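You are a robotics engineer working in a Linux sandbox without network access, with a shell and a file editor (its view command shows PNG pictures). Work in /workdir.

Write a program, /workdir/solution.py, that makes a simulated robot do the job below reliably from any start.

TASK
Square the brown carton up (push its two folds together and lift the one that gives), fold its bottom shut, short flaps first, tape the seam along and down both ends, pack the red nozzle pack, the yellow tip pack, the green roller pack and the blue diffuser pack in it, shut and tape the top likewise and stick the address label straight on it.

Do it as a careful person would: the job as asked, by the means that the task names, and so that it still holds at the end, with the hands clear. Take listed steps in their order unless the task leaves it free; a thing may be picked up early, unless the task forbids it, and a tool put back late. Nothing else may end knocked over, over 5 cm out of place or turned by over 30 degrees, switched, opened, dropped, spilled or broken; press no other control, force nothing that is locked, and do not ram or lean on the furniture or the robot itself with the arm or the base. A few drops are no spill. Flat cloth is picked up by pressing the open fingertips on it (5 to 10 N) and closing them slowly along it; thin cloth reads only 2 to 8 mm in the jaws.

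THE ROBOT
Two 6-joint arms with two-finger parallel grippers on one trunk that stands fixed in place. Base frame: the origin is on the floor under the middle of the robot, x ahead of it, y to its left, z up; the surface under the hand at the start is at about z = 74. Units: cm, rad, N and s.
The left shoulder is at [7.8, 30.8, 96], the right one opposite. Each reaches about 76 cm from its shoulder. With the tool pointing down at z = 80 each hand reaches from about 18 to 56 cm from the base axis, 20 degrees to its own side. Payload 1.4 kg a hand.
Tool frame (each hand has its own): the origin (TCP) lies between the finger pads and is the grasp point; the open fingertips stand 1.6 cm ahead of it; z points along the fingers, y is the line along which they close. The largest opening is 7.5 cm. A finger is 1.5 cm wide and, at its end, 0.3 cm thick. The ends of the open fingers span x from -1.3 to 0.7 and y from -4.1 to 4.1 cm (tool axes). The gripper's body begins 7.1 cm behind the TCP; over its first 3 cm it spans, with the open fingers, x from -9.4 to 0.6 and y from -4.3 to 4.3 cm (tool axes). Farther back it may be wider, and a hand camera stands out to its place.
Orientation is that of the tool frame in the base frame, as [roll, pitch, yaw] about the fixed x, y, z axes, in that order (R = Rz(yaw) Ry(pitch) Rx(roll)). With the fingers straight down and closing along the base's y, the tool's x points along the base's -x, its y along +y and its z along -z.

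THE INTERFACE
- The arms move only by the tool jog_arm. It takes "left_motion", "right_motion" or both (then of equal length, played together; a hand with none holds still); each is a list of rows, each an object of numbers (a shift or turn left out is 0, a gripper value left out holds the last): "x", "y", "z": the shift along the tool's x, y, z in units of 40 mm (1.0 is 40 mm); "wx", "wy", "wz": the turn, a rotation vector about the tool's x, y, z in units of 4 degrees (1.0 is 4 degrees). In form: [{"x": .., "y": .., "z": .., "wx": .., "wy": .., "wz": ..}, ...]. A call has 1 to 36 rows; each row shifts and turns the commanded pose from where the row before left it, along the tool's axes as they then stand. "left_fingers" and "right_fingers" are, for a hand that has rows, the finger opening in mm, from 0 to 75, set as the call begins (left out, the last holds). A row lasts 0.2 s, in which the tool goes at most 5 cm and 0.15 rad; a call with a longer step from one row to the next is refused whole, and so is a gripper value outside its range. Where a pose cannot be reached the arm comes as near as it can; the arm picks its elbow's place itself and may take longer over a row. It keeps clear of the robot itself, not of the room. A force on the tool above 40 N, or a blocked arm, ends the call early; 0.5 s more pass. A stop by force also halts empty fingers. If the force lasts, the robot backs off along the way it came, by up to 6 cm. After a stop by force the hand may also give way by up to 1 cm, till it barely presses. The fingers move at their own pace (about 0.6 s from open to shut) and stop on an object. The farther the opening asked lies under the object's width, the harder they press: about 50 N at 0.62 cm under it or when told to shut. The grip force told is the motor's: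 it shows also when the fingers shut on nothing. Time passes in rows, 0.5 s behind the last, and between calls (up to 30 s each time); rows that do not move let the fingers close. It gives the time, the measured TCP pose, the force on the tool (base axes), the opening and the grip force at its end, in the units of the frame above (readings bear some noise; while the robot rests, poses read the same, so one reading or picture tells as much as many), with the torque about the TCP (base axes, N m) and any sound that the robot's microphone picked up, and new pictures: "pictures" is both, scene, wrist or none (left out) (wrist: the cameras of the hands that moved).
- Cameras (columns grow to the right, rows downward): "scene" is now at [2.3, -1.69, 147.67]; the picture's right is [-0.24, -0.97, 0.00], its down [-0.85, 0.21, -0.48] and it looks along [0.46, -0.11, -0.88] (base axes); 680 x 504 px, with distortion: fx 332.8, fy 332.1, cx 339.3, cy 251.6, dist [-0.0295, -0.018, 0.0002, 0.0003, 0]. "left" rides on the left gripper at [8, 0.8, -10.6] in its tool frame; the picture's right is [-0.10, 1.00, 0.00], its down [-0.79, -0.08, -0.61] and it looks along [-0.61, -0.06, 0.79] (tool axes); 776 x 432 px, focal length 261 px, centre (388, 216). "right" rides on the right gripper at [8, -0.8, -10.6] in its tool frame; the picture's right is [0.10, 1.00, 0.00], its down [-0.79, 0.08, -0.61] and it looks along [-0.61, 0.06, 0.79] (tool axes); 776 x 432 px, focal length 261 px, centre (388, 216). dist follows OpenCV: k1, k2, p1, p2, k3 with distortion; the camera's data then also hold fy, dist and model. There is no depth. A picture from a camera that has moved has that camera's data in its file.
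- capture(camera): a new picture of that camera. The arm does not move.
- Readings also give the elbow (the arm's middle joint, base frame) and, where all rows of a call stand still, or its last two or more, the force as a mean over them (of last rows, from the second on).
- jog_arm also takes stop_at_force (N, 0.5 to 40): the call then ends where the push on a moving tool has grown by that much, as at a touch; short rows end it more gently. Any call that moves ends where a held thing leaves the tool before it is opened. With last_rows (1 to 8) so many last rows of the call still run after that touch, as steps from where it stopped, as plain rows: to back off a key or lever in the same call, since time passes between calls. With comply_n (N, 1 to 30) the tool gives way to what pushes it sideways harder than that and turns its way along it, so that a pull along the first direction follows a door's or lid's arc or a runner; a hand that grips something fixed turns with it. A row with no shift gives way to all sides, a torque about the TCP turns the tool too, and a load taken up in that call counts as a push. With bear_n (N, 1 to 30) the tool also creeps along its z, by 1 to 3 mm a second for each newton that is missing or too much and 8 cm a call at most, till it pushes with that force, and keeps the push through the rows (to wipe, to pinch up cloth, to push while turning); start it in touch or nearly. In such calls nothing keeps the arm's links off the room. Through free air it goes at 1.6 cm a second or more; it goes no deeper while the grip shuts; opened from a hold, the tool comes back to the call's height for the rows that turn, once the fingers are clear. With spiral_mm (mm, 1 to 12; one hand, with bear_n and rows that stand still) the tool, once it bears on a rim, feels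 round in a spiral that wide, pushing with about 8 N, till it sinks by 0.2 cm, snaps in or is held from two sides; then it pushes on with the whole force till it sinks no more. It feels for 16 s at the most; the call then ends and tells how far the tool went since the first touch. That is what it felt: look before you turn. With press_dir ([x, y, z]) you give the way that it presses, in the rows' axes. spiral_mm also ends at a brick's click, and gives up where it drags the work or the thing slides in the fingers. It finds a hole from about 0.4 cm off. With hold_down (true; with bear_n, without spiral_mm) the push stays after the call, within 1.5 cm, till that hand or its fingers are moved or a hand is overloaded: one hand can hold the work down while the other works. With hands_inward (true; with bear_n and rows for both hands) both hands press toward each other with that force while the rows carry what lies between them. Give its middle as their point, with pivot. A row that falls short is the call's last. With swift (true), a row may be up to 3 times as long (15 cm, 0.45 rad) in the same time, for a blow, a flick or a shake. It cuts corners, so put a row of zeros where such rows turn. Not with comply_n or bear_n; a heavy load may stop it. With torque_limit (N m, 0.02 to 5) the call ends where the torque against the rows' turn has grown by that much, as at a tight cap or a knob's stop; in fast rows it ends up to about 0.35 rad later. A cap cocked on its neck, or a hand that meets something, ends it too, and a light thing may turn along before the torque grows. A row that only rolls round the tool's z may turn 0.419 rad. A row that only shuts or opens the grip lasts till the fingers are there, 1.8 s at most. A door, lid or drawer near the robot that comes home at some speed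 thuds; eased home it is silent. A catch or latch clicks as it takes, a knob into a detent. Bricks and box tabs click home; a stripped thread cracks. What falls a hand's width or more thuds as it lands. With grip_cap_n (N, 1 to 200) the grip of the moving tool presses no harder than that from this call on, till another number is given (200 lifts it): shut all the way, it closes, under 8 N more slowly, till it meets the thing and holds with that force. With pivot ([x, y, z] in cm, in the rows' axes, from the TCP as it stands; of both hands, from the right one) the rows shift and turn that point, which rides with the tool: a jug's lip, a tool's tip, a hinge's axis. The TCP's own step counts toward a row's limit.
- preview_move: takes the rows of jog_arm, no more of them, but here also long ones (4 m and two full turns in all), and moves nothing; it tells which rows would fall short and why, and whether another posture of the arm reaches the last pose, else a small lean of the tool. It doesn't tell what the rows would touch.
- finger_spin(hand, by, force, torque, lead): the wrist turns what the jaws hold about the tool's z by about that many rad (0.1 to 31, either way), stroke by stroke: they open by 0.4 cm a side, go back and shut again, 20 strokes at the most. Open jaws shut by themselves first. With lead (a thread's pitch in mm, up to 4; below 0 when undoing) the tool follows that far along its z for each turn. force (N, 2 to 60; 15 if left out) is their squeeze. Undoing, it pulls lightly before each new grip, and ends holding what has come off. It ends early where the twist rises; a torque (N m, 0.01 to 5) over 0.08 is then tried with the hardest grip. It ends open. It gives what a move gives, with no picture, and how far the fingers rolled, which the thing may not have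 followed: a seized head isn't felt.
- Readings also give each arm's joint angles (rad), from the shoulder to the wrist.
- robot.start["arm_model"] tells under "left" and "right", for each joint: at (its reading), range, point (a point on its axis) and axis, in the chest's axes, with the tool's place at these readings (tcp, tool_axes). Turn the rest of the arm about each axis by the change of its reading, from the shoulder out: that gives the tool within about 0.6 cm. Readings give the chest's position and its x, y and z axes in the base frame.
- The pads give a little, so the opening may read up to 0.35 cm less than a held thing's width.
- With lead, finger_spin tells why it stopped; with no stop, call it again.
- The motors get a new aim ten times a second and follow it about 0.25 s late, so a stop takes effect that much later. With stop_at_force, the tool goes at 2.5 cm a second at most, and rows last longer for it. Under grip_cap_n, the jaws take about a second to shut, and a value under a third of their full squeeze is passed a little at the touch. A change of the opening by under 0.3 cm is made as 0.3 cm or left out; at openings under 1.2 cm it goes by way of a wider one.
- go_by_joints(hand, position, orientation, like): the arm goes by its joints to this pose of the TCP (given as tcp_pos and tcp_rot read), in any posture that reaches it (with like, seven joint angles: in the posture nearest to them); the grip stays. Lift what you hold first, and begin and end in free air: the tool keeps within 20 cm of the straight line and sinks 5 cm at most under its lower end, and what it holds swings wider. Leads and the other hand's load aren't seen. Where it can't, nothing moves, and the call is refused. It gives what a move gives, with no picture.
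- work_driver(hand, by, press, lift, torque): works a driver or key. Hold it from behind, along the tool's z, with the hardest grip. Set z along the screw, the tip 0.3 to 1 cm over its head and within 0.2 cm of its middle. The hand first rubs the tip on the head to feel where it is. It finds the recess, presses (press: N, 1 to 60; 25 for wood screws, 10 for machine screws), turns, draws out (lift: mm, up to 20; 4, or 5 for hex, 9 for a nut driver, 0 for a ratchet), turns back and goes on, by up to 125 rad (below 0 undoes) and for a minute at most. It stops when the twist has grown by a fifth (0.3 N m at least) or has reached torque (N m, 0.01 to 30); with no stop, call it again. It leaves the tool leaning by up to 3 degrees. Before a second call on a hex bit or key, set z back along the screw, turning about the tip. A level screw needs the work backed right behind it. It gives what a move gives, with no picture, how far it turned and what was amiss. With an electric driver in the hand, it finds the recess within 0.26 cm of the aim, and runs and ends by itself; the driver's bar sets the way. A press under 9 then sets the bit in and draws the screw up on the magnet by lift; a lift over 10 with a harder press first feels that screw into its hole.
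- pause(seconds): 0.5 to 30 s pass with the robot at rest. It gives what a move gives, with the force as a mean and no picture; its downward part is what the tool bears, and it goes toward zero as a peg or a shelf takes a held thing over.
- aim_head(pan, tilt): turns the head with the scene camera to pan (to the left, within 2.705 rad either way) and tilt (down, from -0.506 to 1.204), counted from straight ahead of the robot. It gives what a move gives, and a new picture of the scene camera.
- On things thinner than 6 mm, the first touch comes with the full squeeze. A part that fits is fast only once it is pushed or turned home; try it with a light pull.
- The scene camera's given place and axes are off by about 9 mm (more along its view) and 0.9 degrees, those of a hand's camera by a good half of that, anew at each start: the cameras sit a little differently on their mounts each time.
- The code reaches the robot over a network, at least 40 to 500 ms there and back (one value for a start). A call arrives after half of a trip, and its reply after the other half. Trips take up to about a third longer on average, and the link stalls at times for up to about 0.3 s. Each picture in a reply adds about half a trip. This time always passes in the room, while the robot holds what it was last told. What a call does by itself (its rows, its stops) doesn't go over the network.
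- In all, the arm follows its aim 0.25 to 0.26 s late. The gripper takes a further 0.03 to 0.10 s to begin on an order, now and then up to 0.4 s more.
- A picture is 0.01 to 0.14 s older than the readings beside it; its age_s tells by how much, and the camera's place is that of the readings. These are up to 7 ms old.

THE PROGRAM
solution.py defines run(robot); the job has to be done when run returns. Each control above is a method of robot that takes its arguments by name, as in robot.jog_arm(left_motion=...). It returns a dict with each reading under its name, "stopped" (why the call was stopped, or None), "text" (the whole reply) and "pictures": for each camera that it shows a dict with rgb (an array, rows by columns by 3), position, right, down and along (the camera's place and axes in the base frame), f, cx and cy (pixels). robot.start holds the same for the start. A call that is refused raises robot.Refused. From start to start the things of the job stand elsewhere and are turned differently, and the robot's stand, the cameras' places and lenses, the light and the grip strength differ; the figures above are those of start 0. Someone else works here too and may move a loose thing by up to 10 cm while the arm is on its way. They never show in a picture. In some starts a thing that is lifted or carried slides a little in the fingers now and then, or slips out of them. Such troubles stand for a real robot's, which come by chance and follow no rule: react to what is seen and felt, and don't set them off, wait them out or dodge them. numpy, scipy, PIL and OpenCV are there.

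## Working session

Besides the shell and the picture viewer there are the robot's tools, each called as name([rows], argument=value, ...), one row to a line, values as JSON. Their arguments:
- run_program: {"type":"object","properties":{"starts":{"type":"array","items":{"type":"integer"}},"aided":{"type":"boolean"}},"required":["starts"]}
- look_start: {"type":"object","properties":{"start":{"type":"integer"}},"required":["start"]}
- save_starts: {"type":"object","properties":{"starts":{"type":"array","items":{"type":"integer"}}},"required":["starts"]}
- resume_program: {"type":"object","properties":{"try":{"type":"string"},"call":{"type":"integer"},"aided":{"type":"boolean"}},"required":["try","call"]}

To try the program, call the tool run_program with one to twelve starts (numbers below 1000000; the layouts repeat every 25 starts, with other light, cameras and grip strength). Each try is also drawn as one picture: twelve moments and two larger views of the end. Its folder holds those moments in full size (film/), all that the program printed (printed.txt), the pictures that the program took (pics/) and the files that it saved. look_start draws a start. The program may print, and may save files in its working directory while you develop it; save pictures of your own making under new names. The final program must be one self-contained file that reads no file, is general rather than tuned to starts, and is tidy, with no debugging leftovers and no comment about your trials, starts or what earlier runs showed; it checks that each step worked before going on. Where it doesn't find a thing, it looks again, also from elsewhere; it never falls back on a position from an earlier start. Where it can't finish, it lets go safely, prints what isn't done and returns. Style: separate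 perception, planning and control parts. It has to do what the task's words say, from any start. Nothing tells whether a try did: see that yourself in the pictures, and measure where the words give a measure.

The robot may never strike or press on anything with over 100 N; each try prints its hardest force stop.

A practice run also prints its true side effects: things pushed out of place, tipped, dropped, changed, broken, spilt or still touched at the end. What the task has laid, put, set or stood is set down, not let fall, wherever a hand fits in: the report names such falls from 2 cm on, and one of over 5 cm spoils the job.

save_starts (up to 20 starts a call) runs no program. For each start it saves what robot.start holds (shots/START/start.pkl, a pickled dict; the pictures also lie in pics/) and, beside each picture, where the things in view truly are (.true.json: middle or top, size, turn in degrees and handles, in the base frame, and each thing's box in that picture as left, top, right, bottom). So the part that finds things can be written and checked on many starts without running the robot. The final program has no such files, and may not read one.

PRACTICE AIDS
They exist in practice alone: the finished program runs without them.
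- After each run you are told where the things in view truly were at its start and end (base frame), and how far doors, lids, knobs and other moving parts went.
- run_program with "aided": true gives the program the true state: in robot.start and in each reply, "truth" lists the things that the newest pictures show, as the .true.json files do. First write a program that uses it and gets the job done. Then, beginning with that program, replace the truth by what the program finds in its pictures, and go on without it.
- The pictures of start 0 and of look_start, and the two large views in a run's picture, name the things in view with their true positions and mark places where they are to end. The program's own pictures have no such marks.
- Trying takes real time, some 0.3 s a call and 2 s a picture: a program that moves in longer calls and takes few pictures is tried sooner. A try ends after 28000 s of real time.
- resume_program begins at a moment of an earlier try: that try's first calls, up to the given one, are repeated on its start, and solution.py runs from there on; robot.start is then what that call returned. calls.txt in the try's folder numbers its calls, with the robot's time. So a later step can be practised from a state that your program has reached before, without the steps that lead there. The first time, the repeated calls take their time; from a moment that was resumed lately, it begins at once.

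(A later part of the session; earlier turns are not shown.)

run_program(starts=[9,20,2,14], aided=true)

```text
start 9: the program ran to its end; ended at 149 s after 68 calls; force stops 0; side effects: none; picture: runs/114_start9/film.png
truly, at the start (base frame, cm): brown carton middle [49.3, -23.9, 74.2], turned -88.0 degrees; red nozzle pack middle [42.9, -2.6, 75.5], turned 29.0 degrees; brown carton inside top [44.8, -24.0, 81.8], turned -88.0 degrees; yellow tip pack middle [59.0, -1.7, 75.4], turned -5.0 degrees; green roller pack middle [70.2, -3.0, 75.6], turned 174.0 degrees; blue diffuser pack middle [42.8, 22.8, 75.5], turned 62.0 degrees; address label middle [58.0, 14.9, 81.5], turned -103.0 degrees; brown carton left bottom flap middle [40.7, -20.6, 74.8], turned to 0.0 degrees (shut 90.0, open 0.0); brown carton front bottom flap middle [40.4, -24.2, 74.2], turned to 0.0 degrees (shut 90.0, open 0.0); brown carton left wall middle [49.2, -20.4, 74.8], turned to 2.0 degrees (shut 90.0, open 0.0); brown carton back bottom flap middle [40.8, -39.1, 75.1], turned to 0.0 degrees (shut 90.0, open 0.0); brown carton left top flap middle [57.7, -20.1, 74.8], turned to 0.0 degrees (shut 90.0, open 0.0); brown carton front top flap middle [58.1, -23.6, 74.2], turned to 0.0 degrees (shut 90.0, open 0.0); brown carton back wall middle [49.7, -38.9, 75.1], turned to 178.0 degrees (shut 90.0, open 0.0); brown carton back top flap middle [58.6, -38.6, 75.1], turned to 0.0 degrees (shut 90.0, open 0.0)
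truly, at the end (base frame, cm): brown carton middle [49.3, -23.9, 74.2], turned -88.0 degrees; red nozzle pack middle [42.9, -2.6, 75.5], turned 29.0 degrees; brown carton inside top [44.8, -24.0, 81.8], turned -88.0 degrees; yellow tip pack middle [59.0, -1.7, 75.4], turned -5.0 degrees; green roller pack middle [70.2, -3.0, 75.6], turned 174.0 degrees; blue diffuser pack middle [42.8, 22.8, 75.5], turned 62.0 degrees; address label middle [58.0, 14.9, 81.5], turned -103.0 degrees; brown carton right bottom flap middle [41.3, -42.6, 74.4], turned to -0.0 degrees (shut 90.0, open 0.0); brown carton back bottom flap middle [40.8, -39.1, 75.1], turned to 0.0 degrees (shut 90.0, open 0.0); brown carton back wall middle [49.7, -38.9, 75.1], turned to 178.0 degrees (shut 90.0, open 0.0); brown carton front bottom flap middle [40.4, -24.2, 74.2], turned to 0.0 degrees (shut 90.0, open 0.0); brown carton left bottom flap middle [40.7, -20.6, 74.8], turned to 0.0 degrees (shut 90.0, open 0.0)
truly, parts that move: brown carton left bottom flap turns from 90 (shut) to 0 (open) degrees: 0 at the start, 0 to 0 on the way, 0 at the end; brown carton front bottom flap turns from 90 (shut) to 0 (open) degrees: 0 at the start, 0 to 0 on the way, 0 at the end; brown carton left wall turns from 90 (shut) to 0 (open) degrees: 2 at the start, 2 to 2 on the way, 2 at the end; brown carton back bottom flap turns from 90 (shut) to 0 (open) degrees: 0 at the start, 0 to 0 on the way, 0 at the end; brown carton left top flap turns from 90 (shut) to 0 (open) degrees: 0 at the start, 0 to 0 on the way, 0 at the end; brown carton front top flap turns from 90 (shut) to 0 (open) degrees: 0 at the start, 0 to 0 on the way, 0 at the end; brown carton back wall turns from 90 (shut) to 0 (open) degrees: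 178 at the start, 178 to 178 on the way, 178 at the end; brown carton back top flap turns from 90 (shut) to 0 (open) degrees: 0 at the start, 0 to 0 on the way, 0 at the end
DONE | 148 s, 68 calls, 34 pics | []

start 20: the program ran to its end; ended at 117 s after 66 calls; force stops 0; side effects: none; picture: runs/114_start20/film.png
truly, at the start (base frame, cm): brown carton middle [51.5, -17.5, 74.2], turned -90.0 degrees; red nozzle pack middle [39.9, 13.5, 75.5], turned -89.0 degrees; brown carton inside top [47.0, -17.5, 81.8], turned -90.0 degrees; yellow tip pack middle [57.7, 21.5, 75.4], turned 88.0 degrees; green roller pack middle [46.9, 3.8, 75.6], turned 91.0 degrees; blue diffuser pack middle [49.9, 22.9, 75.5], turned 149.0 degrees; address label middle [69.0, 8.0, 81.5], turned -90.0 degrees; brown carton front bottom flap middle [42.6, -17.5, 74.2], turned to 0.0 degrees (shut 90.0, open 0.0); brown carton left bottom flap middle [43.0, -14.0, 74.8], turned to 0.0 degrees (shut 90.0, open 0.0); brown carton back bottom flap middle [42.6, -32.5, 75.1], turned to 0.0 degrees (shut 90.0, open 0.0); brown carton left wall middle [51.5, -14.0, 74.8], turned to 2.0 degrees (shut 90.0, open 0.0); brown carton back wall middle [51.5, -32.5, 75.1], turned to 178.0 degrees (shut 90.0, open 0.0); brown carton left top flap middle [60.0, -14.0, 74.8], turned to 0.0 degrees (shut 90.0, open 0.0); brown carton front top flap middle [60.4, -17.5, 74.2], turned to 0.0 degrees (shut 90.0, open 0.0); brown carton back top flap middle [60.4, -32.5, 75.1], turned to 0.0 degrees (shut 90.0, open 0.0)
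truly, at the end (base frame, cm): brown carton middle [51.5, -17.5, 74.2], turned -90.0 degrees; red nozzle pack middle [39.9, 13.5, 75.5], turned -89.0 degrees; brown carton inside top [47.0, -17.5, 81.8], turned -90.0 degrees; yellow tip pack middle [57.7, 21.5, 75.4], turned 88.0 degrees; green roller pack middle [46.9, 3.8, 75.6], turned 91.0 degrees; blue diffuser pack middle [49.9, 22.9, 75.5], turned 149.0 degrees; address label middle [69.0, 8.0, 81.5], turned -90.0 degrees; brown carton right bottom flap middle [43.0, -36.0, 74.4], turned to -0.0 degrees (shut 90.0, open 0.0); brown carton back bottom flap middle [42.6, -32.5, 75.1], turned to 0.0 degrees (shut 90.0, open 0.0); brown carton back wall middle [51.5, -32.5, 75.1], turned to 178.0 degrees (shut 90.0, open 0.0); red tape gun middle [53.9, -58.6, 76.9], turned 10.0 degrees
truly, parts that move: brown carton front bottom flap turns from 90 (shut) to 0 (open) degrees: 0 at the start, 0 to 0 on the way, 0 at the end; brown carton left bottom flap turns from 90 (shut) to 0 (open) degrees: 0 at the start, 0 to 0 on the way, 0 at the end; brown carton back bottom flap turns from 90 (shut) to 0 (open) degrees: 0 at the start, 0 to 0 on the way, 0 at the end; brown carton left wall turns from 90 (shut) to 0 (open) degrees: 2 at the start, 2 to 2 on the way, 2 at the end; brown carton back wall turns from 90 (shut) to 0 (open) degrees: 178 at the start, 178 to 178 on the way, 178 at the end; brown carton left top flap turns from 90 (shut) to 0 (open) degrees: 0 at the start, 0 to 0 on the way, 0 at the end; brown carton front top flap turns from 90 (shut) to 0 (open) degrees: 0 at the start, 0 to 0 on the way, 0 at the end; brown carton back top flap turns from 90 (shut) to 0 (open) degrees: 0 at the start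, 0 to 0 on the way, 0 at the end
DONE | 117 s, 66 calls, 34 pics | []

start 2: the program ran to its end; ended at 129 s after 73 calls; force stops 0; side effects: none; picture: runs/114_start2/film.png
truly, at the start (base frame, cm): brown carton middle [45.6, -16.2, 74.2], turned -69.0 degrees; red nozzle pack middle [37.4, 7.6, 75.5], turned -107.0 degrees; brown carton inside top [41.5, -17.8, 81.8], turned -69.0 degrees; yellow tip pack middle [46.6, 3.6, 75.4], turned 39.0 degrees; green roller pack middle [45.5, 16.4, 75.6], turned -167.0 degrees; blue diffuser pack middle [56.9, 10.3, 75.5], turned -8.0 degrees; address label middle [67.9, 3.1, 81.5], turned -77.0 degrees; brown carton left bottom flap middle [36.4, -16.0, 74.8], turned to 0.0 degrees (shut 90.0, open 0.0); brown carton front bottom flap middle [37.4, -19.4, 74.2], turned to 0.0 degrees (shut 90.0, open 0.0); brown carton left wall middle [44.3, -12.9, 74.8], turned to 2.0 degrees (shut 90.0, open 0.0); brown carton back bottom flap middle [42.8, -33.4, 75.1], turned to 0.0 degrees (shut 90.0, open 0.0); brown carton back wall middle [51.1, -30.1, 75.1], turned to 178.0 degrees (shut 90.0, open 0.0); brown carton left top flap middle [52.3, -9.8, 74.8], turned to 0.0 degrees (shut 90.0, open 0.0); brown carton front top flap middle [53.9, -13.0, 74.2], turned to 0.0 degrees (shut 90.0, open 0.0); brown carton back top flap middle [59.4, -26.9, 75.1], turned to 0.0 degrees (shut 90.0, open 0.0)
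truly, at the end (base frame, cm): brown carton middle [45.6, -16.2, 74.2], turned -69.0 degrees; red nozzle pack middle [37.4, 7.6, 75.5], turned -107.0 degrees; brown carton inside top [41.5, -17.8, 81.8], turned -69.0 degrees; yellow tip pack middle [46.6, 3.6, 75.4], turned 39.0 degrees; green roller pack middle [45.5, 16.4, 75.6], turned -167.0 degrees; blue diffuser pack middle [56.9, 10.3, 75.5], turned -8.0 degrees; address label middle [67.9, 3.1, 81.5], turned -77.0 degrees; brown carton back bottom flap middle [42.8, -33.4, 75.1], turned to 0.0 degrees (shut 90.0, open 0.0); brown carton right bottom flap middle [44.4, -36.5, 74.4], turned to -0.0 degrees (shut 90.0, open 0.0); brown carton front bottom flap middle [37.4, -19.4, 74.2], turned to 0.0 degrees (shut 90.0, open 0.0); brown carton back wall middle [51.1, -30.1, 75.1], turned to 178.0 degrees (shut 90.0, open 0.0); brown carton left bottom flap middle [36.4, -16.0, 74.8], turned to 0.0 degrees (shut 90.0, open 0.0)
truly, parts that move: brown carton left bottom flap turns from 90 (shut) to 0 (open) degrees: 0 at the start, 0 to 0 on the way, 0 at the end; brown carton front bottom flap turns from 90 (shut) to 0 (open) degrees: 0 at the start, 0 to 0 on the way, 0 at the end; brown carton left wall turns from 90 (shut) to 0 (open) degrees: 2 at the start, 2 to 2 on the way, 2 at the end; brown carton back bottom flap turns from 90 (shut) to 0 (open) degrees: 0 at the start, 0 to 0 on the way, 0 at the end; brown carton back wall turns from 90 (shut) to 0 (open) degrees: 178 at the start, 178 to 178 on the way, 178 at the end; brown carton left top flap turns from 90 (shut) to 0 (open) degrees: 0 at the start, 0 to 0 on the way, 0 at the end; brown carton front top flap turns from 90 (shut) to 0 (open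) degrees: 0 at the start, 0 to 0 on the way, 0 at the end; brown carton back top flap turns from 90 (shut) to 0 (open) degrees: 0 at the start, 0 to 0 on the way, 0 at the end
DONE | 129 s, 73 calls, 34 pics | []

start 14: the program ran to its end; ended at 138 s after 71 calls; force stops 0; side effects: none; picture: runs/114_start14/film.png
truly, at the start (base frame, cm): brown carton middle [49.0, -18.9, 74.2], turned -79.0 degrees; red nozzle pack middle [37.3, 15.5, 75.5], turned -151.0 degrees; brown carton inside top [44.6, -19.7, 81.8], turned -79.0 degrees; yellow tip pack middle [47.9, 12.0, 75.4], turned -144.0 degrees; green roller pack middle [66.7, -14.6, 75.6], turned 137.0 degrees; blue diffuser pack middle [35.2, -1.5, 75.5], turned -59.0 degrees; address label middle [65.6, 6.8, 81.5], turned -77.0 degrees; brown carton left bottom flap middle [40.0, -17.0, 74.8], turned to 0.0 degrees (shut 90.0, open 0.0); brown carton front bottom flap middle [40.2, -20.5, 74.2], turned to 0.0 degrees (shut 90.0, open 0.0); brown carton left wall middle [48.3, -15.4, 74.8], turned to 2.0 degrees (shut 90.0, open 0.0); brown carton back bottom flap middle [43.0, -35.2, 75.1], turned to 0.0 degrees (shut 90.0, open 0.0); brown carton back wall middle [51.7, -33.6, 75.1], turned to 178.0 degrees (shut 90.0, open 0.0); brown carton left top flap middle [56.7, -13.9, 74.8], turned to 0.0 degrees (shut 90.0, open 0.0); brown carton front top flap middle [57.7, -17.3, 74.2], turned to 0.0 degrees (shut 90.0, open 0.0); brown carton back top flap middle [60.4, -32.0, 75.1], turned to 0.0 degrees (shut 90.0, open 0.0)
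truly, at the end (base frame, cm): brown carton middle [49.0, -18.9, 74.2], turned -79.0 degrees; red nozzle pack middle [37.3, 15.5, 75.5], turned -151.0 degrees; brown carton inside top [44.6, -19.7, 81.8], turned -79.0 degrees; yellow tip pack middle [47.9, 12.0, 75.4], turned -144.0 degrees; green roller pack middle [66.7, -14.6, 75.6], turned 137.0 degrees; blue diffuser pack middle [35.2, -1.5, 75.5], turned -59.0 degrees; address label middle [65.6, 6.8, 81.5], turned -77.0 degrees; brown carton right bottom flap middle [44.0, -38.6, 74.4], turned to -0.0 degrees (shut 90.0, open 0.0); brown carton back bottom flap middle [43.0, -35.2, 75.1], turned to 0.0 degrees (shut 90.0, open 0.0); red tape gun middle [51.3, -60.0, 76.9], turned -11.0 degrees; brown carton back wall middle [51.7, -33.6, 75.1], turned to 178.0 degrees (shut 90.0, open 0.0); brown carton front bottom flap middle [40.2, -20.5, 74.2], turned to 0.0 degrees (shut 90.0, open 0.0); brown carton left bottom flap middle [40.0, -17.0, 74.8], turned to 0.0 degrees (shut 90.0, open 0.0)
truly, parts that move: brown carton left bottom flap turns from 90 (shut) to 0 (open) degrees: 0 at the start, 0 to 0 on the way, 0 at the end; brown carton front bottom flap turns from 90 (shut) to 0 (open) degrees: 0 at the start, 0 to 0 on the way, 0 at the end; brown carton left wall turns from 90 (shut) to 0 (open) degrees: 2 at the start, 2 to 2 on the way, 2 at the end; brown carton back bottom flap turns from 90 (shut) to 0 (open) degrees: 0 at the start, 0 to 0 on the way, 0 at the end; brown carton back wall turns from 90 (shut) to 0 (open) degrees: 178 at the start, 178 to 178 on the way, 178 at the end; brown carton left top flap turns from 90 (shut) to 0 (open) degrees: 0 at the start, 0 to 0 on the way, 0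 at the end; brown carton front top flap turns from 90 (shut) to 0 (open) degrees: 0 at the start, 0 to 0 on the way, 0 at the end; brown carton back top flap turns from 90 (shut) to 0 (open) degrees: 0 at the start, 0 to 0 on the way, 0 at the end
DONE | 138 s, 71 calls, 34 pics | []
```

```bash
cd /workdir; wc -l src/*; ls dev | tr '\n' ' '; echo; cat dev/x42.py; ls runs/114_start9 runs/114_start9/pics | tr '\n' ' '
```

```text
   324 src/a_geometry.py
   474 src/b_perception.py
   133 src/c_planning.py
   632 src/c_poses.py
   170 src/d_control.py
   823 src/e_job.py
  2556 total
cam.py col.py ctl0.py dry.sh drysim.py e1.py e10.py e11.py e12.py e13.py e14.py e15.py e16.py e17.py e18.py e19.py e2.py e20.py e21.py e22.py e23.py e24.py e25.py e26.py e27.py e28.py e29.py e3.py e30.py e31.py e32.py e4.py e5.py e6.py e7.py e8.py e9.py flaps.py flat.py force.py kin.py lag.py last.py layouts.py lib.py lib2.py list.py names.py off.py p5.py reach1.py reach2.py reach3.py reach4.py reach5.py reach6.py reach7.py reach8.py rig.py roller.py s_clamp.py s_fold.py s_label.py s_pack.py s_pinch.py s_roll.py s_roll2.py s_tape.py show.py survey.py t1.py t10.py t2.py t20.py t3.py t4.py t5.py t6.py t7.py t8.py t9.py t_ang.py t_aside.py t_blk.py t_body.py t_body2.py t_cap.py t_cup.py t_end.py t_endcol.py t_err.py t_face.py t_face2.py t_far.py t_fing.py t_flaps.py t_fold.py t_fold2.py t_g.py t_gap.py t_h.py t_h2.py t_help.py t_hold.py t_home.py t_lag.py t_leaf.py t_meet.py t_meet2.py t_nip.py t_nip2.py t_nip3.py t_p.py t_p19.py t_p2.py t_pinch.py t_place.py t_plough.py t_plough2.py t_rol.py t_roll.py t_roll2.py t_roller.py t_scan.py t_scan2.py t_short.py t_sq.py t_st.py t_st2.py t_str.py t_strip.py t_tape_rule.py t_tmp.py t_tp.py top.py txt.py walls.py wrap.py x1.py x2.py x20.py x21.py x3.py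 x30.py x31.py x32.py x4.py x40.py x41.py x42.py x_anchor.py x_blk.py xt.py 
def experiment(job, proxy):
    arms, bench = job.arms, job.bench
    job.look_round()
    rnd = np.random.default_rng(1)
    middle = flat_block(bench.carton).centre
    for side in SIDES:
        got = []
        for _ in range(4000):
            R = pointing(rnd.uniform(0, 65), rnd.uniform(-180, 180), rnd.uniform(-100, 100))
            cam = middle - R @ vec(-0.3, 0, 0.954) * rnd.uniform(26, 38)
            pose = Pose(cam - R @ vec(8, 0, -10.6), R)
            if pose.p[2] > TABLE + 7 and fitness(side, [pose], hand_balls(side, 0.0), [*bench.blocks(), *ROBOT_BLOCKS]) > 0.1:
                got.append(pose)
        qs = np.array([solve_joints(side, p)[0] for p in got])
        chosen = [0]
        while len(chosen) < 12:
            chosen.append(int(np.argmax(np.min(np.linalg.norm(qs[:, None] - qs[chosen][None], axis=2), axis=1))))
        order = [chosen.pop(0)]
        while chosen:
            k = min(chosen, key=lambda k: norm(qs[k] - qs[order[-1]])); chosen.remove(k); order.append(k)
        for k in order:
            try:
                arms.travel({side: got[k]}, bench.blocks())
                arms.settle({side: got[k]})
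                job.eyes.hand(side)
            except Trouble as t:
                print(t)
        job.park()
    job.see_carton()
runs/114_start9: calls.txt film film.png log.pkl pics printed.txt solution.py states.pkl trace.txt  runs/114_start9/pics: 000_left.json 000_left.png 000_right.json 000_right.png 000_scene.json 000_scene.png 002_scene.json 002_scene.png 003_scene.json 003_scene.png 004_scene.json 004_scene.png 005_scene.json 005_scene.png 006_scene.json 006_scene.png 007_scene.json 007_scene.png 008_scene.json 008_scene.png 009_scene.json 009_scene.png 010_scene.json 010_scene.png 013_left.json 013_left.png 016_left.json 016_left.png 021_left.json 021_left.png 024_left.json 024_left.png 027_left.json 027_left.png 030_left.json 030_left.png 033_left.json 033_left.png 038_left.json 038_left.png 042_left.json 042_left.png 044_left.json 044_left.png 047_left.json 047_left.png 049_left.json 049_left.png 054_right.json 054_right.png 056_right.json 056_right.png 059_right.json 059_right.png 062_right.json 062_right.png 064_right.json 064_right.png 067_right.json 067_right.png 069_right.json 069_right.png 072_right.json 072_right.png 075_right.json 075_right.png 077_right.json 077_right.png 080_right.json 080_right.png 083_right.json 083_right.png 085_scene.json 085_scene.png 
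```

```bash
cd /workdir; cat src/a_geometry.py
```

```text
import contextlib
import functools
import itertools
import math
from collections import namedtuple

import cv2
import numpy as np
from scipy import optimize
from scipy.spatial.transform import Rotation

# =====================================================================================================================
# Geometry: frames, the arms' kinematics and the sizes of the things. Lengths are in cm, angles in degrees unless said.
# =====================================================================================================================

AHEAD, LEFT, UP = np.eye(3)
TABLE = 74.0
SIDES = ("left", "right")
INWARD = {"left": -1.0, "right": 1.0}

Pose = namedtuple("Pose", "p R")
Block = namedtuple("Block", "centre R half")


def vec(*values):
    return np.array(values, float)


def norm(v):
    return float(np.linalg.norm(v))


def unit(v):
    return np.asarray(v, float) / norm(v)


def sin(angle):
    return math.sin(math.radians(angle))


def cos(angle):
    return math.cos(math.radians(angle))


def wrap(angle, period=360.0):
    return (angle + period / 2) % period - period / 2


def rot_x(angle):
    c, s = cos(angle), sin(angle)
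    return np.array([[1, 0, 0], [0, c, -s], [0, s, c]])


def rot_y(angle):
    c, s = cos(angle), sin(angle)
    return np.array([[c, 0, s], [0, 1, 0], [-s, 0, c]])


def rot_z(angle):
    c, s = cos(angle), sin(angle)
    return np.array([[c, -s, 0], [s, c, 0], [0, 0, 1]])


def turn_of(R):
    """The rotation vector (rad) of a rotation matrix."""
    return cv2.Rodrigues(np.asarray(R, float))[0].ravel()


def turned_by(w):
    """The rotation matrix of a rotation vector (rad)."""
    return cv2.Rodrigues(np.asarray(w, float))[0]


def angle_between(Ra, Rb):
    return math.degrees(math.acos(np.clip((np.trace(Ra.T @ Rb) - 1) / 2, -1, 1)))


def pointing(pitch, yaw=0.0, roll=0.0):
    """Tool axes with the fingers down, then leaning forward by pitch and to the left by roll, then turned by yaw."""
    return rot_z(yaw) @ rot_x(roll) @ rot_y(-pitch) @ np.diag([-1.0, 1.0, -1.0])


def tool_axes(z, x):
    """Tool axes with the fingers along z and the camera's side towards x."""
    z = unit(z)
    x = unit(x - z * np.dot(x, z))
    return np.column_stack([x, np.cross(z, x), z])


def leaning(azimuth, lean, camera):
    """Tool axes with one finger above the other, leaning towards an azimuth, and the camera to the left (1) or right (-1)."""
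    return tool_axes(rot_z(azimuth) @ vec(sin(lean), 0, -cos(lean)), rot_z(azimuth) @ LEFT * camera)


TIP = vec(0.0, 0.0, 1.6)
FINGER_THICKNESS, FULL_OPENING = 0.3, 7.5


def finger_edge(sign, opening=0.0):
    """The outer edge of one fingertip, in tool axes."""
    return TIP + LEFT * sign * (opening / 2 + FINGER_THICKNESS)


def placing(point, R, offset=TIP):
    """The tool pose that puts a point of the hand (offset, in tool axes) on a point of the room."""
    return Pose(point - R @ offset, R)


def shifted(pose, shift):
    return Pose(pose.p + shift, pose.R)


def between(a, b, t):
    return Pose(a.p + (b.p - a.p) * t, a.R @ turned_by(turn_of(a.R.T @ b.R) * t))


# An arm's links, its joints' limits (rad) and their stiffness (N m / rad).
SHOULDER = {side: vec(6.01, -30.0 * INWARD[side], 96.02) for side in SIDES}
SHOULDER_OUT, UPPER_ARM, FOREARM, FOREARM_BEND, WRIST_LINK, HAND_LINK, HAND_CRANK = 2.0, 26.4, 25.225, 0.24, 7.39, 16.64, 4.4
JOINT_LOW = vec(-2.583, -1.536, 0.035, -1.536, 0.035, -2.059)
JOINT_HIGH = vec(3.019, 2.059, 3.054, 1.536, 3.107, 2.059)
JOINT_STIFFNESS = vec(80, 80, 80, 10, 10, 10)
STRAIGHTEST, MOST_LAG = FOREARM_BEND + 0.22, 10.0
CAMERA_HEAD = vec(8.3, 0.8, -11.2)
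STAND_FRONT, STAND_TOP = 16.0, 85.5


def solve_joints(side, pose):
    """The joint angles for a tool pose, and by how much (rad) the tightest joint stays within its limits."""
    m = INWARD[side]
    wrist = pose.p - HAND_LINK * pose.R[:, 2] - HAND_CRANK * pose.R[:, 0] - SHOULDER[side]
    pan = math.atan2(wrist[1], wrist[0])
    local = rot_z(-math.degrees(pan)) @ pose.R
    bend = math.asin(min(1.0, max(-1.0, -local[1, 2])))
    pitch = (math.atan2(local[0, 2], local[2, 2]) + 1.0) % (2 * math.pi) - 1.0
    roll = math.atan2(local[1, 0], local[1, 1])
    out = math.hypot(wrist[0], wrist[1]) - SHOULDER_OUT - WRIST_LINK * math.sin(pitch)
    high = wrist[2] - WRIST_LINK * math.cos(pitch)
    span = math.hypot(out, high)
    elbow = math.acos(min(1.0, max(-1.0, (span ** 2 - UPPER_ARM ** 2 - FOREARM ** 2) / (2 * UPPER_ARM * FOREARM))))
    lift = math.atan2(out, high) - math.atan2(FOREARM * math.sin(elbow), UPPER_ARM + FOREARM * math.cos(elbow))
    q = vec(m * pan, lift, elbow + FOREARM_BEND, pitch - lift - elbow - FOREARM_BEND, math.pi / 2 + m * bend, m * roll)
    return q, min((q - JOINT_LOW).min(), (JOINT_HIGH - q).min(), (UPPER_ARM + FOREARM - span) / 12.0)


def arm_chain(side, q):
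    """For joint angles: the places and axes of the six joints, and the tool pose."""
    m = INWARD[side]
    plane = rot_z(math.degrees(m * q[0]))
    pitch = q[1] + q[2] + q[3]
    places = [SHOULDER[side], SHOULDER[side] + SHOULDER_OUT * plane[:, 0]]
    for length, angle in ((UPPER_ARM, q[1]), (FOREARM, q[1] + q[2] - FOREARM_BEND), (WRIST_LINK, pitch)):
        places.append(places[-1] + length * (math.sin(angle) * plane[:, 0] + math.cos(angle) * UP))
    wrist = plane @ rot_y(math.degrees(pitch))
    R = wrist @ rot_x(math.degrees(m * (q[4] - math.pi / 2))) @ rot_z(math.degrees(m * q[5]))
    axes = [m * UP, plane[:, 1], plane[:, 1], plane[:, 1], m * wrist[:, 0], m * R[:, 2]]
    tool = Pose(places[4] + HAND_LINK * R[:, 2] + HAND_CRANK * R[:, 0], R)
    return np.array(places + [places[4]]), np.array(axes), tool


def camera_head(side, pose):
    return pose.p + pose.R @ (CAMERA_HEAD * vec(1, -INWARD[side], 1))


def shoulder_room(side, pose):
    """How far the hand's camera is from meeting the foot of its own arm."""
    x, y, z = camera_head(side, pose) - SHOULDER[side]
    return math.hypot(x, y, max(z, 0)) - 11.0


def reach_margin(side, *poses):
    """How well the arm reaches all these poses, with its camera clear of the robot and the table; below zero it cannot."""
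    least = np.inf
    for pose in poses:
        x, _, z = camera_head(side, pose)
        room = min(math.hypot(max(x - STAND_FRONT, 0), max(z - STAND_TOP, 0)) - 3.0, z - TABLE - 3.5, shoulder_room(side, pose))
        least = min(least, solve_joints(side, pose)[1], room / 12.0)
    return least


def within_reach(side, pose):
    """The pose itself, or the one that the arm comes to with its joints held just within their limits."""
    q, margin = solve_joints(side, pose)
    if margin > 0.01 and q[2] > STRAIGHTEST:
        return pose
    q[1] -= max(STRAIGHTEST - q[2], 0) / 2
    q[3] -= max(STRAIGHTEST - q[2], 0) / 2
    q[2] = max(q[2], STRAIGHTEST)
    return arm_chain(side, np.clip(q, JOINT_LOW + 0.012, JOINT_HIGH - 0.012))[2]


def bearing(side, pose, *loads):
    """The command under which the soft arm stands at a pose while the hand exerts forces; a load is (point, force in N).
    The forces are lessened where the hand would lag so far that the arm counts as blocked."""
    q = solve_joints(side, pose)[0]
    places, axes, tool = arm_chain(side, q)
    torques = sum(np.einsum("ij,ij->i", np.cross((point - places) / 100.0, force), axes) for point, force in loads)
    lag = norm(arm_chain(side, q + torques / JOINT_STIFFNESS)[2].p - tool.p)
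    moved = arm_chain(side, q + torques / JOINT_STIFFNESS * MOST_LAG / max(lag, MOST_LAG))[2]
    return Pose(pose.p + moved.p - tool.p, moved.R @ tool.R.T @ pose.R)


def azimuth_of(way):
    return math.degrees(math.atan2(way[1], way[0]))


def yaw_of(R):
    return azimuth_of(R[:, 0])


def azimuth_from(side, point):
    """The direction in which an arm stretches towards a point."""
    return azimuth_of(point - SHOULDER[side])


def on_table(x, y, yaw):
    """A frame that lies on the table."""
    return Pose(vec(x, y, TABLE), rot_z(yaw))


def spot(frame, x, y, z):
    """A point given in a frame."""
    return frame.p + frame.R @ vec(x, y, z)


def block(centre, yaw, size):
    return Block(np.asarray(centre, float), rot_z(yaw), np.asarray(size, float) / 2)


def block_on(frame, size, x=0.0, y=0.0):
    """A block that stands on a frame's plane."""
    return Block(spot(frame, x, y, size[2] / 2), frame.R, np.asarray(size, float) / 2)


def corners(solid):
    return solid.centre + np.array(list(itertools.product((-1, 1), repeat=3))) * solid.half @ solid.R.T


def clearance(balls, blocks):
    """The least distance between balls and blocks; below zero they overlap."""
    least = np.inf
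    for centre, R, half in blocks:
        beyond = np.abs((balls[:, :3] - centre) @ R) - half
        distance = np.linalg.norm(np.maximum(beyond, 0), axis=1) + np.minimum(beyond.max(axis=1), 0)
        least = min(least, (distance - balls[:, 3]).min())
    return least


def gap_between(solid, blocks):
    """The distance along the table between a block that stands on it and those that it cannot pass under; below zero they overlap."""
    across = [np.linspace(-half, half, 2 + int(half)) for half in solid.half[:2]]
    points = [vec(*(solid.centre + solid.R @ vec(x, y, 0))[:2], TABLE, 0.0) for x, y in itertools.product(*across)]
    return clearance(np.array(points), [Block(centre, R, half + UP * 50.0) for centre, R, half in blocks
                                        if centre[2] - half[2] < solid.centre[2] + solid.half[2] + 0.5])


def edge_distance(table, points):
    """How far the outermost of the points lies within the table's edges."""
    return float((table.half[:2] - np.abs((np.atleast_2d(points) - table.centre) @ table.R)[:, :2]).min())


def within(table, points, margin=0.0):
    return edge_distance(table, points) > margin


def alike(a, b, distance, angle):
    return norm(a.p - b.p) < distance and angle_between(a.R, b.R) < angle


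# The carton: its frame lies under its middle, with y along the seam. While it is flat, the frame lies under the middle
# of the lower long wall, with the bottom flaps towards -x and the fold that gives on the -y side.
HALF_WIDTH, HALF_LENGTH, FLAP = 7.85, 11.35, 7.5
HALF_TUBE = 12.55
FLAT_SIZE, FLAT_MIDDLE = (2 * HALF_TUBE, 37.0, 1.0), -7.5
BOTTOM_UP, UPRIGHT = 17.85, 10.45
FOLD_BRACED, FOLD_GIVING, SHORT_WALL = 11.0, -26.0, 15.0

# The upper flaps of the standing box, in the order of folding: the hand that folds it, that hand's sideways lean and its
# opening, the flap's outward direction, how far out and how far above the box's top its hinge lies, its half length,
# the force (N) that folds it and the angle that it springs back to. Two spread fingers keep the box from spinning.
Flap = namedtuple("Flap", "side lean opening out half rise reach force rest")
SHORT_FLAPS = Flap("left", 18, 0.0, LEFT, 11.15, -0.6, 7.4, 4.8, 90.0), Flap("right", 18, 0.0, -LEFT, 11.15, -0.6, 7.4, 4.8, 90.0)
LONG_FLAPS = Flap("left", 42, 0.0, AHEAD, 7.7, -0.25, 11.0, 7.0, 53.0), Flap("right", 0, 7.4, -AHEAD, 7.7, -0.25, 11.0, 7.0, 53.0)
FLAPS = SHORT_FLAPS + LONG_FLAPS

PACKS = {"red": (8.0, 5.4, 3.0), "yellow": (6.2, 4.2, 2.8), "green": (4.6, 4.6, 3.2), "blue": (7.2, 3.6, 3.0)}

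# A pack on the table: the frame under its middle, and its length, width and height as it lies there.
Pack = namedtuple("Pack", "p R size")

# The label's frame lies under its middle, with x towards the back of the feeder.
LABEL_LENGTH, LABEL_WIDTH, FEEDER_HEIGHT = 11.4, 7.6, 7.5

# The tape gun: x runs from the handle to the roller, z along the roll's axis; lying, its middle is at GUN_HEIGHT.
GUN_HEIGHT, TAPE_WIDTH = 2.9, 4.8
GUN_ROLL, ROLL_RADIUS = vec(3.75, 0.85, 0.0), 5.4
GUN_ROLLER, ROLLER_RADIUS = vec(14.15, -5.05, 0.0), 1.2
GUN_HANDLE = Block(vec(-8.7, -1.75, 0.0), np.eye(3), vec(6.3, 1.3, 1.1))


def flat_block(frame):
    return block_on(frame, FLAT_SIZE, y=FLAT_MIDDLE)


def box_block(frame, height):
    return block_on(frame, (2 * HALF_WIDTH, 2 * HALF_LENGTH, height))


def pack_block(pack):
    return block_on(pack, pack.size)


def feeder_block(label):
    return block_on(label, (11.8, 12.0, FEEDER_HEIGHT), x=2.6)


def label_block(label):
    """The label, which stands out over the feeder's front."""
    return block(spot(label, 0, 0, FEEDER_HEIGHT), yaw_of(label.R), (LABEL_LENGTH + 0.6, LABEL_WIDTH + 2.5, 1.5))


def gun_blocks(frame):
    return [block_on(frame, (12.6, 2.6, 4.0), -8.7, -1.75), block_on(frame, (10.8, 10.8, 5.6), 3.75, 0.85),
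            block_on(frame, (8.0, 7.5, 5.8), 12.0, -2.7)]
```

```bash
cd /workdir; cat src/d_control.py
```

```text
# =====================================================================================================================
# Control: moving the soft arms and the head, and the steps of the job.
# =====================================================================================================================

class Trouble(Exception):
    """A step did not work."""


def expect(condition, trouble):
    """Passes on what holds, and raises Trouble for what does not."""
    if not condition:
        raise Trouble(trouble)
    return condition


class Arms:
    """Keeps the commanded pose of both hands and turns tool poses into the robot's rows."""

    def __init__(self, robot):
        self.robot = robot
        self.reply = robot.start
        self.aim = {side: self.pose(side) for side in SIDES}
        self.load = {side: np.zeros((0, 4)) for side in SIDES}
        self.heard, self.adrift = "", set()

    def pose(self, side):
        turn = Rotation.from_euler("xyz", self.reply[side + "_tcp_rot"]).as_matrix()
        return Pose(np.array(self.reply[side + "_tcp_pos"], float), turn)

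    def point(self, side, offset=TIP):
        return spot(self.pose(side), *offset)

    def opening(self, side):
        return float(self.reply[side + "_finger_gap"])

    def hand(self, side):
        return np.vstack([hand_balls(side, round(self.opening(side), 1)), self.load[side]])

    def lagging(self, side, goal):
        """The command for a goal close by, given how far the hand lags behind its command here."""
        now, aim = self.pose(side), self.aim[side]
        return Pose(goal.p + aim.p - now.p, aim.R @ now.R.T @ goal.R)

    def send(self, paths, fingers, options):
        """One call of the robot. Returns whether the hands were sent all the way."""
        call = dict(options)
        ways = {side: [self.aim[side]] + path for side, path in paths.items()}
        for side, way in ways.items():
            steps = [np.r_[a.R.T @ (b.p - a.p), np.degrees(turn_of(a.R.T @ b.R))] / 4.0 for a, b in zip(way, way[1:])]
            call[side + "_motion"] = [dict(zip(("x", "y", "z", "wx", "wy", "wz"), map(float, step))) for step in steps]
        call.update({side + "_fingers": float(np.clip(10 * value, 0, 75)) for side, value in fingers.items()})
        try:
            self.reply = self.robot.jog_arm(**call)
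        except self.robot.Refused as refusal:
            raise Trouble(f"a move was refused: {refusal}") from refusal
        self.heard += str(self.reply.get("heard") or "")
        stopped, short = self.reply["stopped"], "out of reach" in self.reply["text"]
        for side, way in ways.items():
            self.aim[side] = self.anchor(side) if stopped or short else way[-1]
        expect(not stopped, f"a move was stopped: {stopped}")
        return not short

    def anchor(self, side):
        """Where a call has ended early, the robot's own aim is not known; a move by joints to where the hand stands sets it anew.
        If that is refused here, the hand is adrift till the end of its next travel."""
        pose = within_reach(side, self.pose(side))
        self.adrift.add(side)
        with contextlib.suppress(self.robot.Refused):
            self.reply = self.robot.go_by_joints(hand=side, position=pose.p.tolist(), orientation=Rotation.from_matrix(pose.R).as_euler("xyz").tolist(),
                                                 like=np.insert(solve_joints(side, pose)[0], 2, 0.0).tolist())
            self.adrift.remove(side)
        return pose

    def move(self, goals, step=1.0, turn=3.5, fingers=None, wait=0, **options):
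        """Moves hands in step along straight lines through their goals, at most step cm and turn degrees a row."""
        goals = {side: goal if isinstance(goal, list) else [goal] for side, goal in goals.items()}
        at = {side: self.aim[side] for side in goals}
        paths = {side: [] for side in goals}
        for k in range(max(map(len, goals.values()))):
            to = {side: within_reach(side, goal[min(k, len(goal) - 1)]) for side, goal in goals.items()}
            count = 1 + int(max(max(norm(to[s].p - at[s].p) / step, angle_between(at[s].R, to[s].R) / turn) for s in to))
            for side in to:
                paths[side] += [between(at[side], to[side], (i + 1) / count) for i in range(count)]
            at = to
        paths = {side: path + path[-1:] * wait for side, path in paths.items()}
        return all(self.send({side: path[first:first + 36] for side, path in paths.items()}, fingers or {}, options)
                   for first in range(0, max(map(len, paths.values())), 36))

    def grip(self, side, opening, force=200.0):
        self.move({side: self.aim[side]}, fingers={side: opening}, wait=3, grip_cap_n=force)

    def let_go(self, side, opening):
        self.load[side] = np.zeros((0, 4))
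        self.grip(side, opening)

    def settle(self, goals, fingers=None, tolerance=0.3):
        """Takes out what the hands lag behind their goals, and sets the fingers meanwhile."""
        for _ in range(3):
            again = {}
            for side, goal in goals.items():
                now, aim, goal = self.pose(side), self.aim[side], within_reach(side, goal)
                if norm(goal.p - now.p) > tolerance or side in (fingers or {}):
                    again[side] = Pose(aim.p + np.clip(goal.p - now.p, -1.5, 1.5), between(now, goal, 0.7).R @ now.R.T @ aim.R)
            if again:
                self.move(again, fingers=fingers, wait=1 if fingers else 0)
            fingers = None

    def travel(self, goals, blocks, keep=2.5, shut=True):
        """Brings hands to their goals by ways that keep clear of the blocks and of each other; empty hands shut."""
        goals = {side: goal for side, goal in goals.items() if not alike(goal, self.aim[side], 0.05, 0.2)}
        hands = {side: self.hand(side) for side in SIDES}
        ways = {}
        for order in itertools.permutations(goals):
            at, ways = dict(self.aim), {}
            for side in order:
                beside = arm_balls(other(side), at[other(side)], hands[other(side)])
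                ways[side], at[side] = plan_travel(side, at[side], goals[side], hands[side], blocks, beside, keep), goals[side]
            if all(ways.values()):
                break
        expect(all(ways.values()), "there is no free way for a hand")
        both = len(ways) == 2 and in_step(ways, hands)
        for part in [both] if both else [{side: way} for side, way in ways.items()]:
            fingers = {side: 0.0 for side in part if shut and not len(self.load[side]) and self.opening(side) > 0.2
                       and clearance(arm_balls(side, self.pose(side), hands[side]), blocks) > 0.5}
            expect(self.move(part, step=4.8, turn=8.2, fingers=fingers), "a hand fell short on its way")
        for side in self.adrift & set(goals):
            self.aim[side] = self.anchor(side)
            self.move({side: goals[side]})

    def pause(self, seconds):
        self.reply = self.robot.pause(seconds=seconds)


class Eyes:
    """Takes pictures and finds the things in them."""

    HEAD_POSES = ((0.0, 1.0), (-0.45, 0.95), (0.35, 1.0))

    def __init__(self, robot, arms):
        self.robot, self.arms = robot, arms
        self.mount, self.head = np.zeros(6), None

    def picture(self, head):
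        if head == self.head:
            return self.robot.capture(camera="scene")["pictures"]["scene"]
        self.head = head
        return self.robot.aim_head(pan=head[0], tilt=head[1])["pictures"]["scene"]

    def calibrate(self):
        heads = ((-0.75, 1.1), (0.0, 1.2), (0.75, 1.1), (0.0, 0.65), self.HEAD_POSES[0])
        self.mount = calibrate_head([self.picture(head) for head in heads][::-1])

    def scene(self, head=HEAD_POSES[0]):
        hiding = [arm_balls(side, self.arms.pose(side), hand_balls(side, round(self.arms.opening(side), 1))) for side in SIDES]
        return View(self.picture(head), self.mount, np.vstack(hiding))

    def hand(self, side):
        return View(self.robot.capture(camera=side)["pictures"][side])

    def find(self, finders):
        """The fits of those things that are found, each by its finder; for what is missed the head looks again, turned."""
        found = {}
        for head in self.HEAD_POSES:
            if len(found) < len(finders):
                view = self.scene(head)
                fits = {name: finder(view) for name, finder in finders.items() if name not in found}
                found.update({name: fit.values for name, fit in fits.items() if trusted(fit)})
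        return found
```

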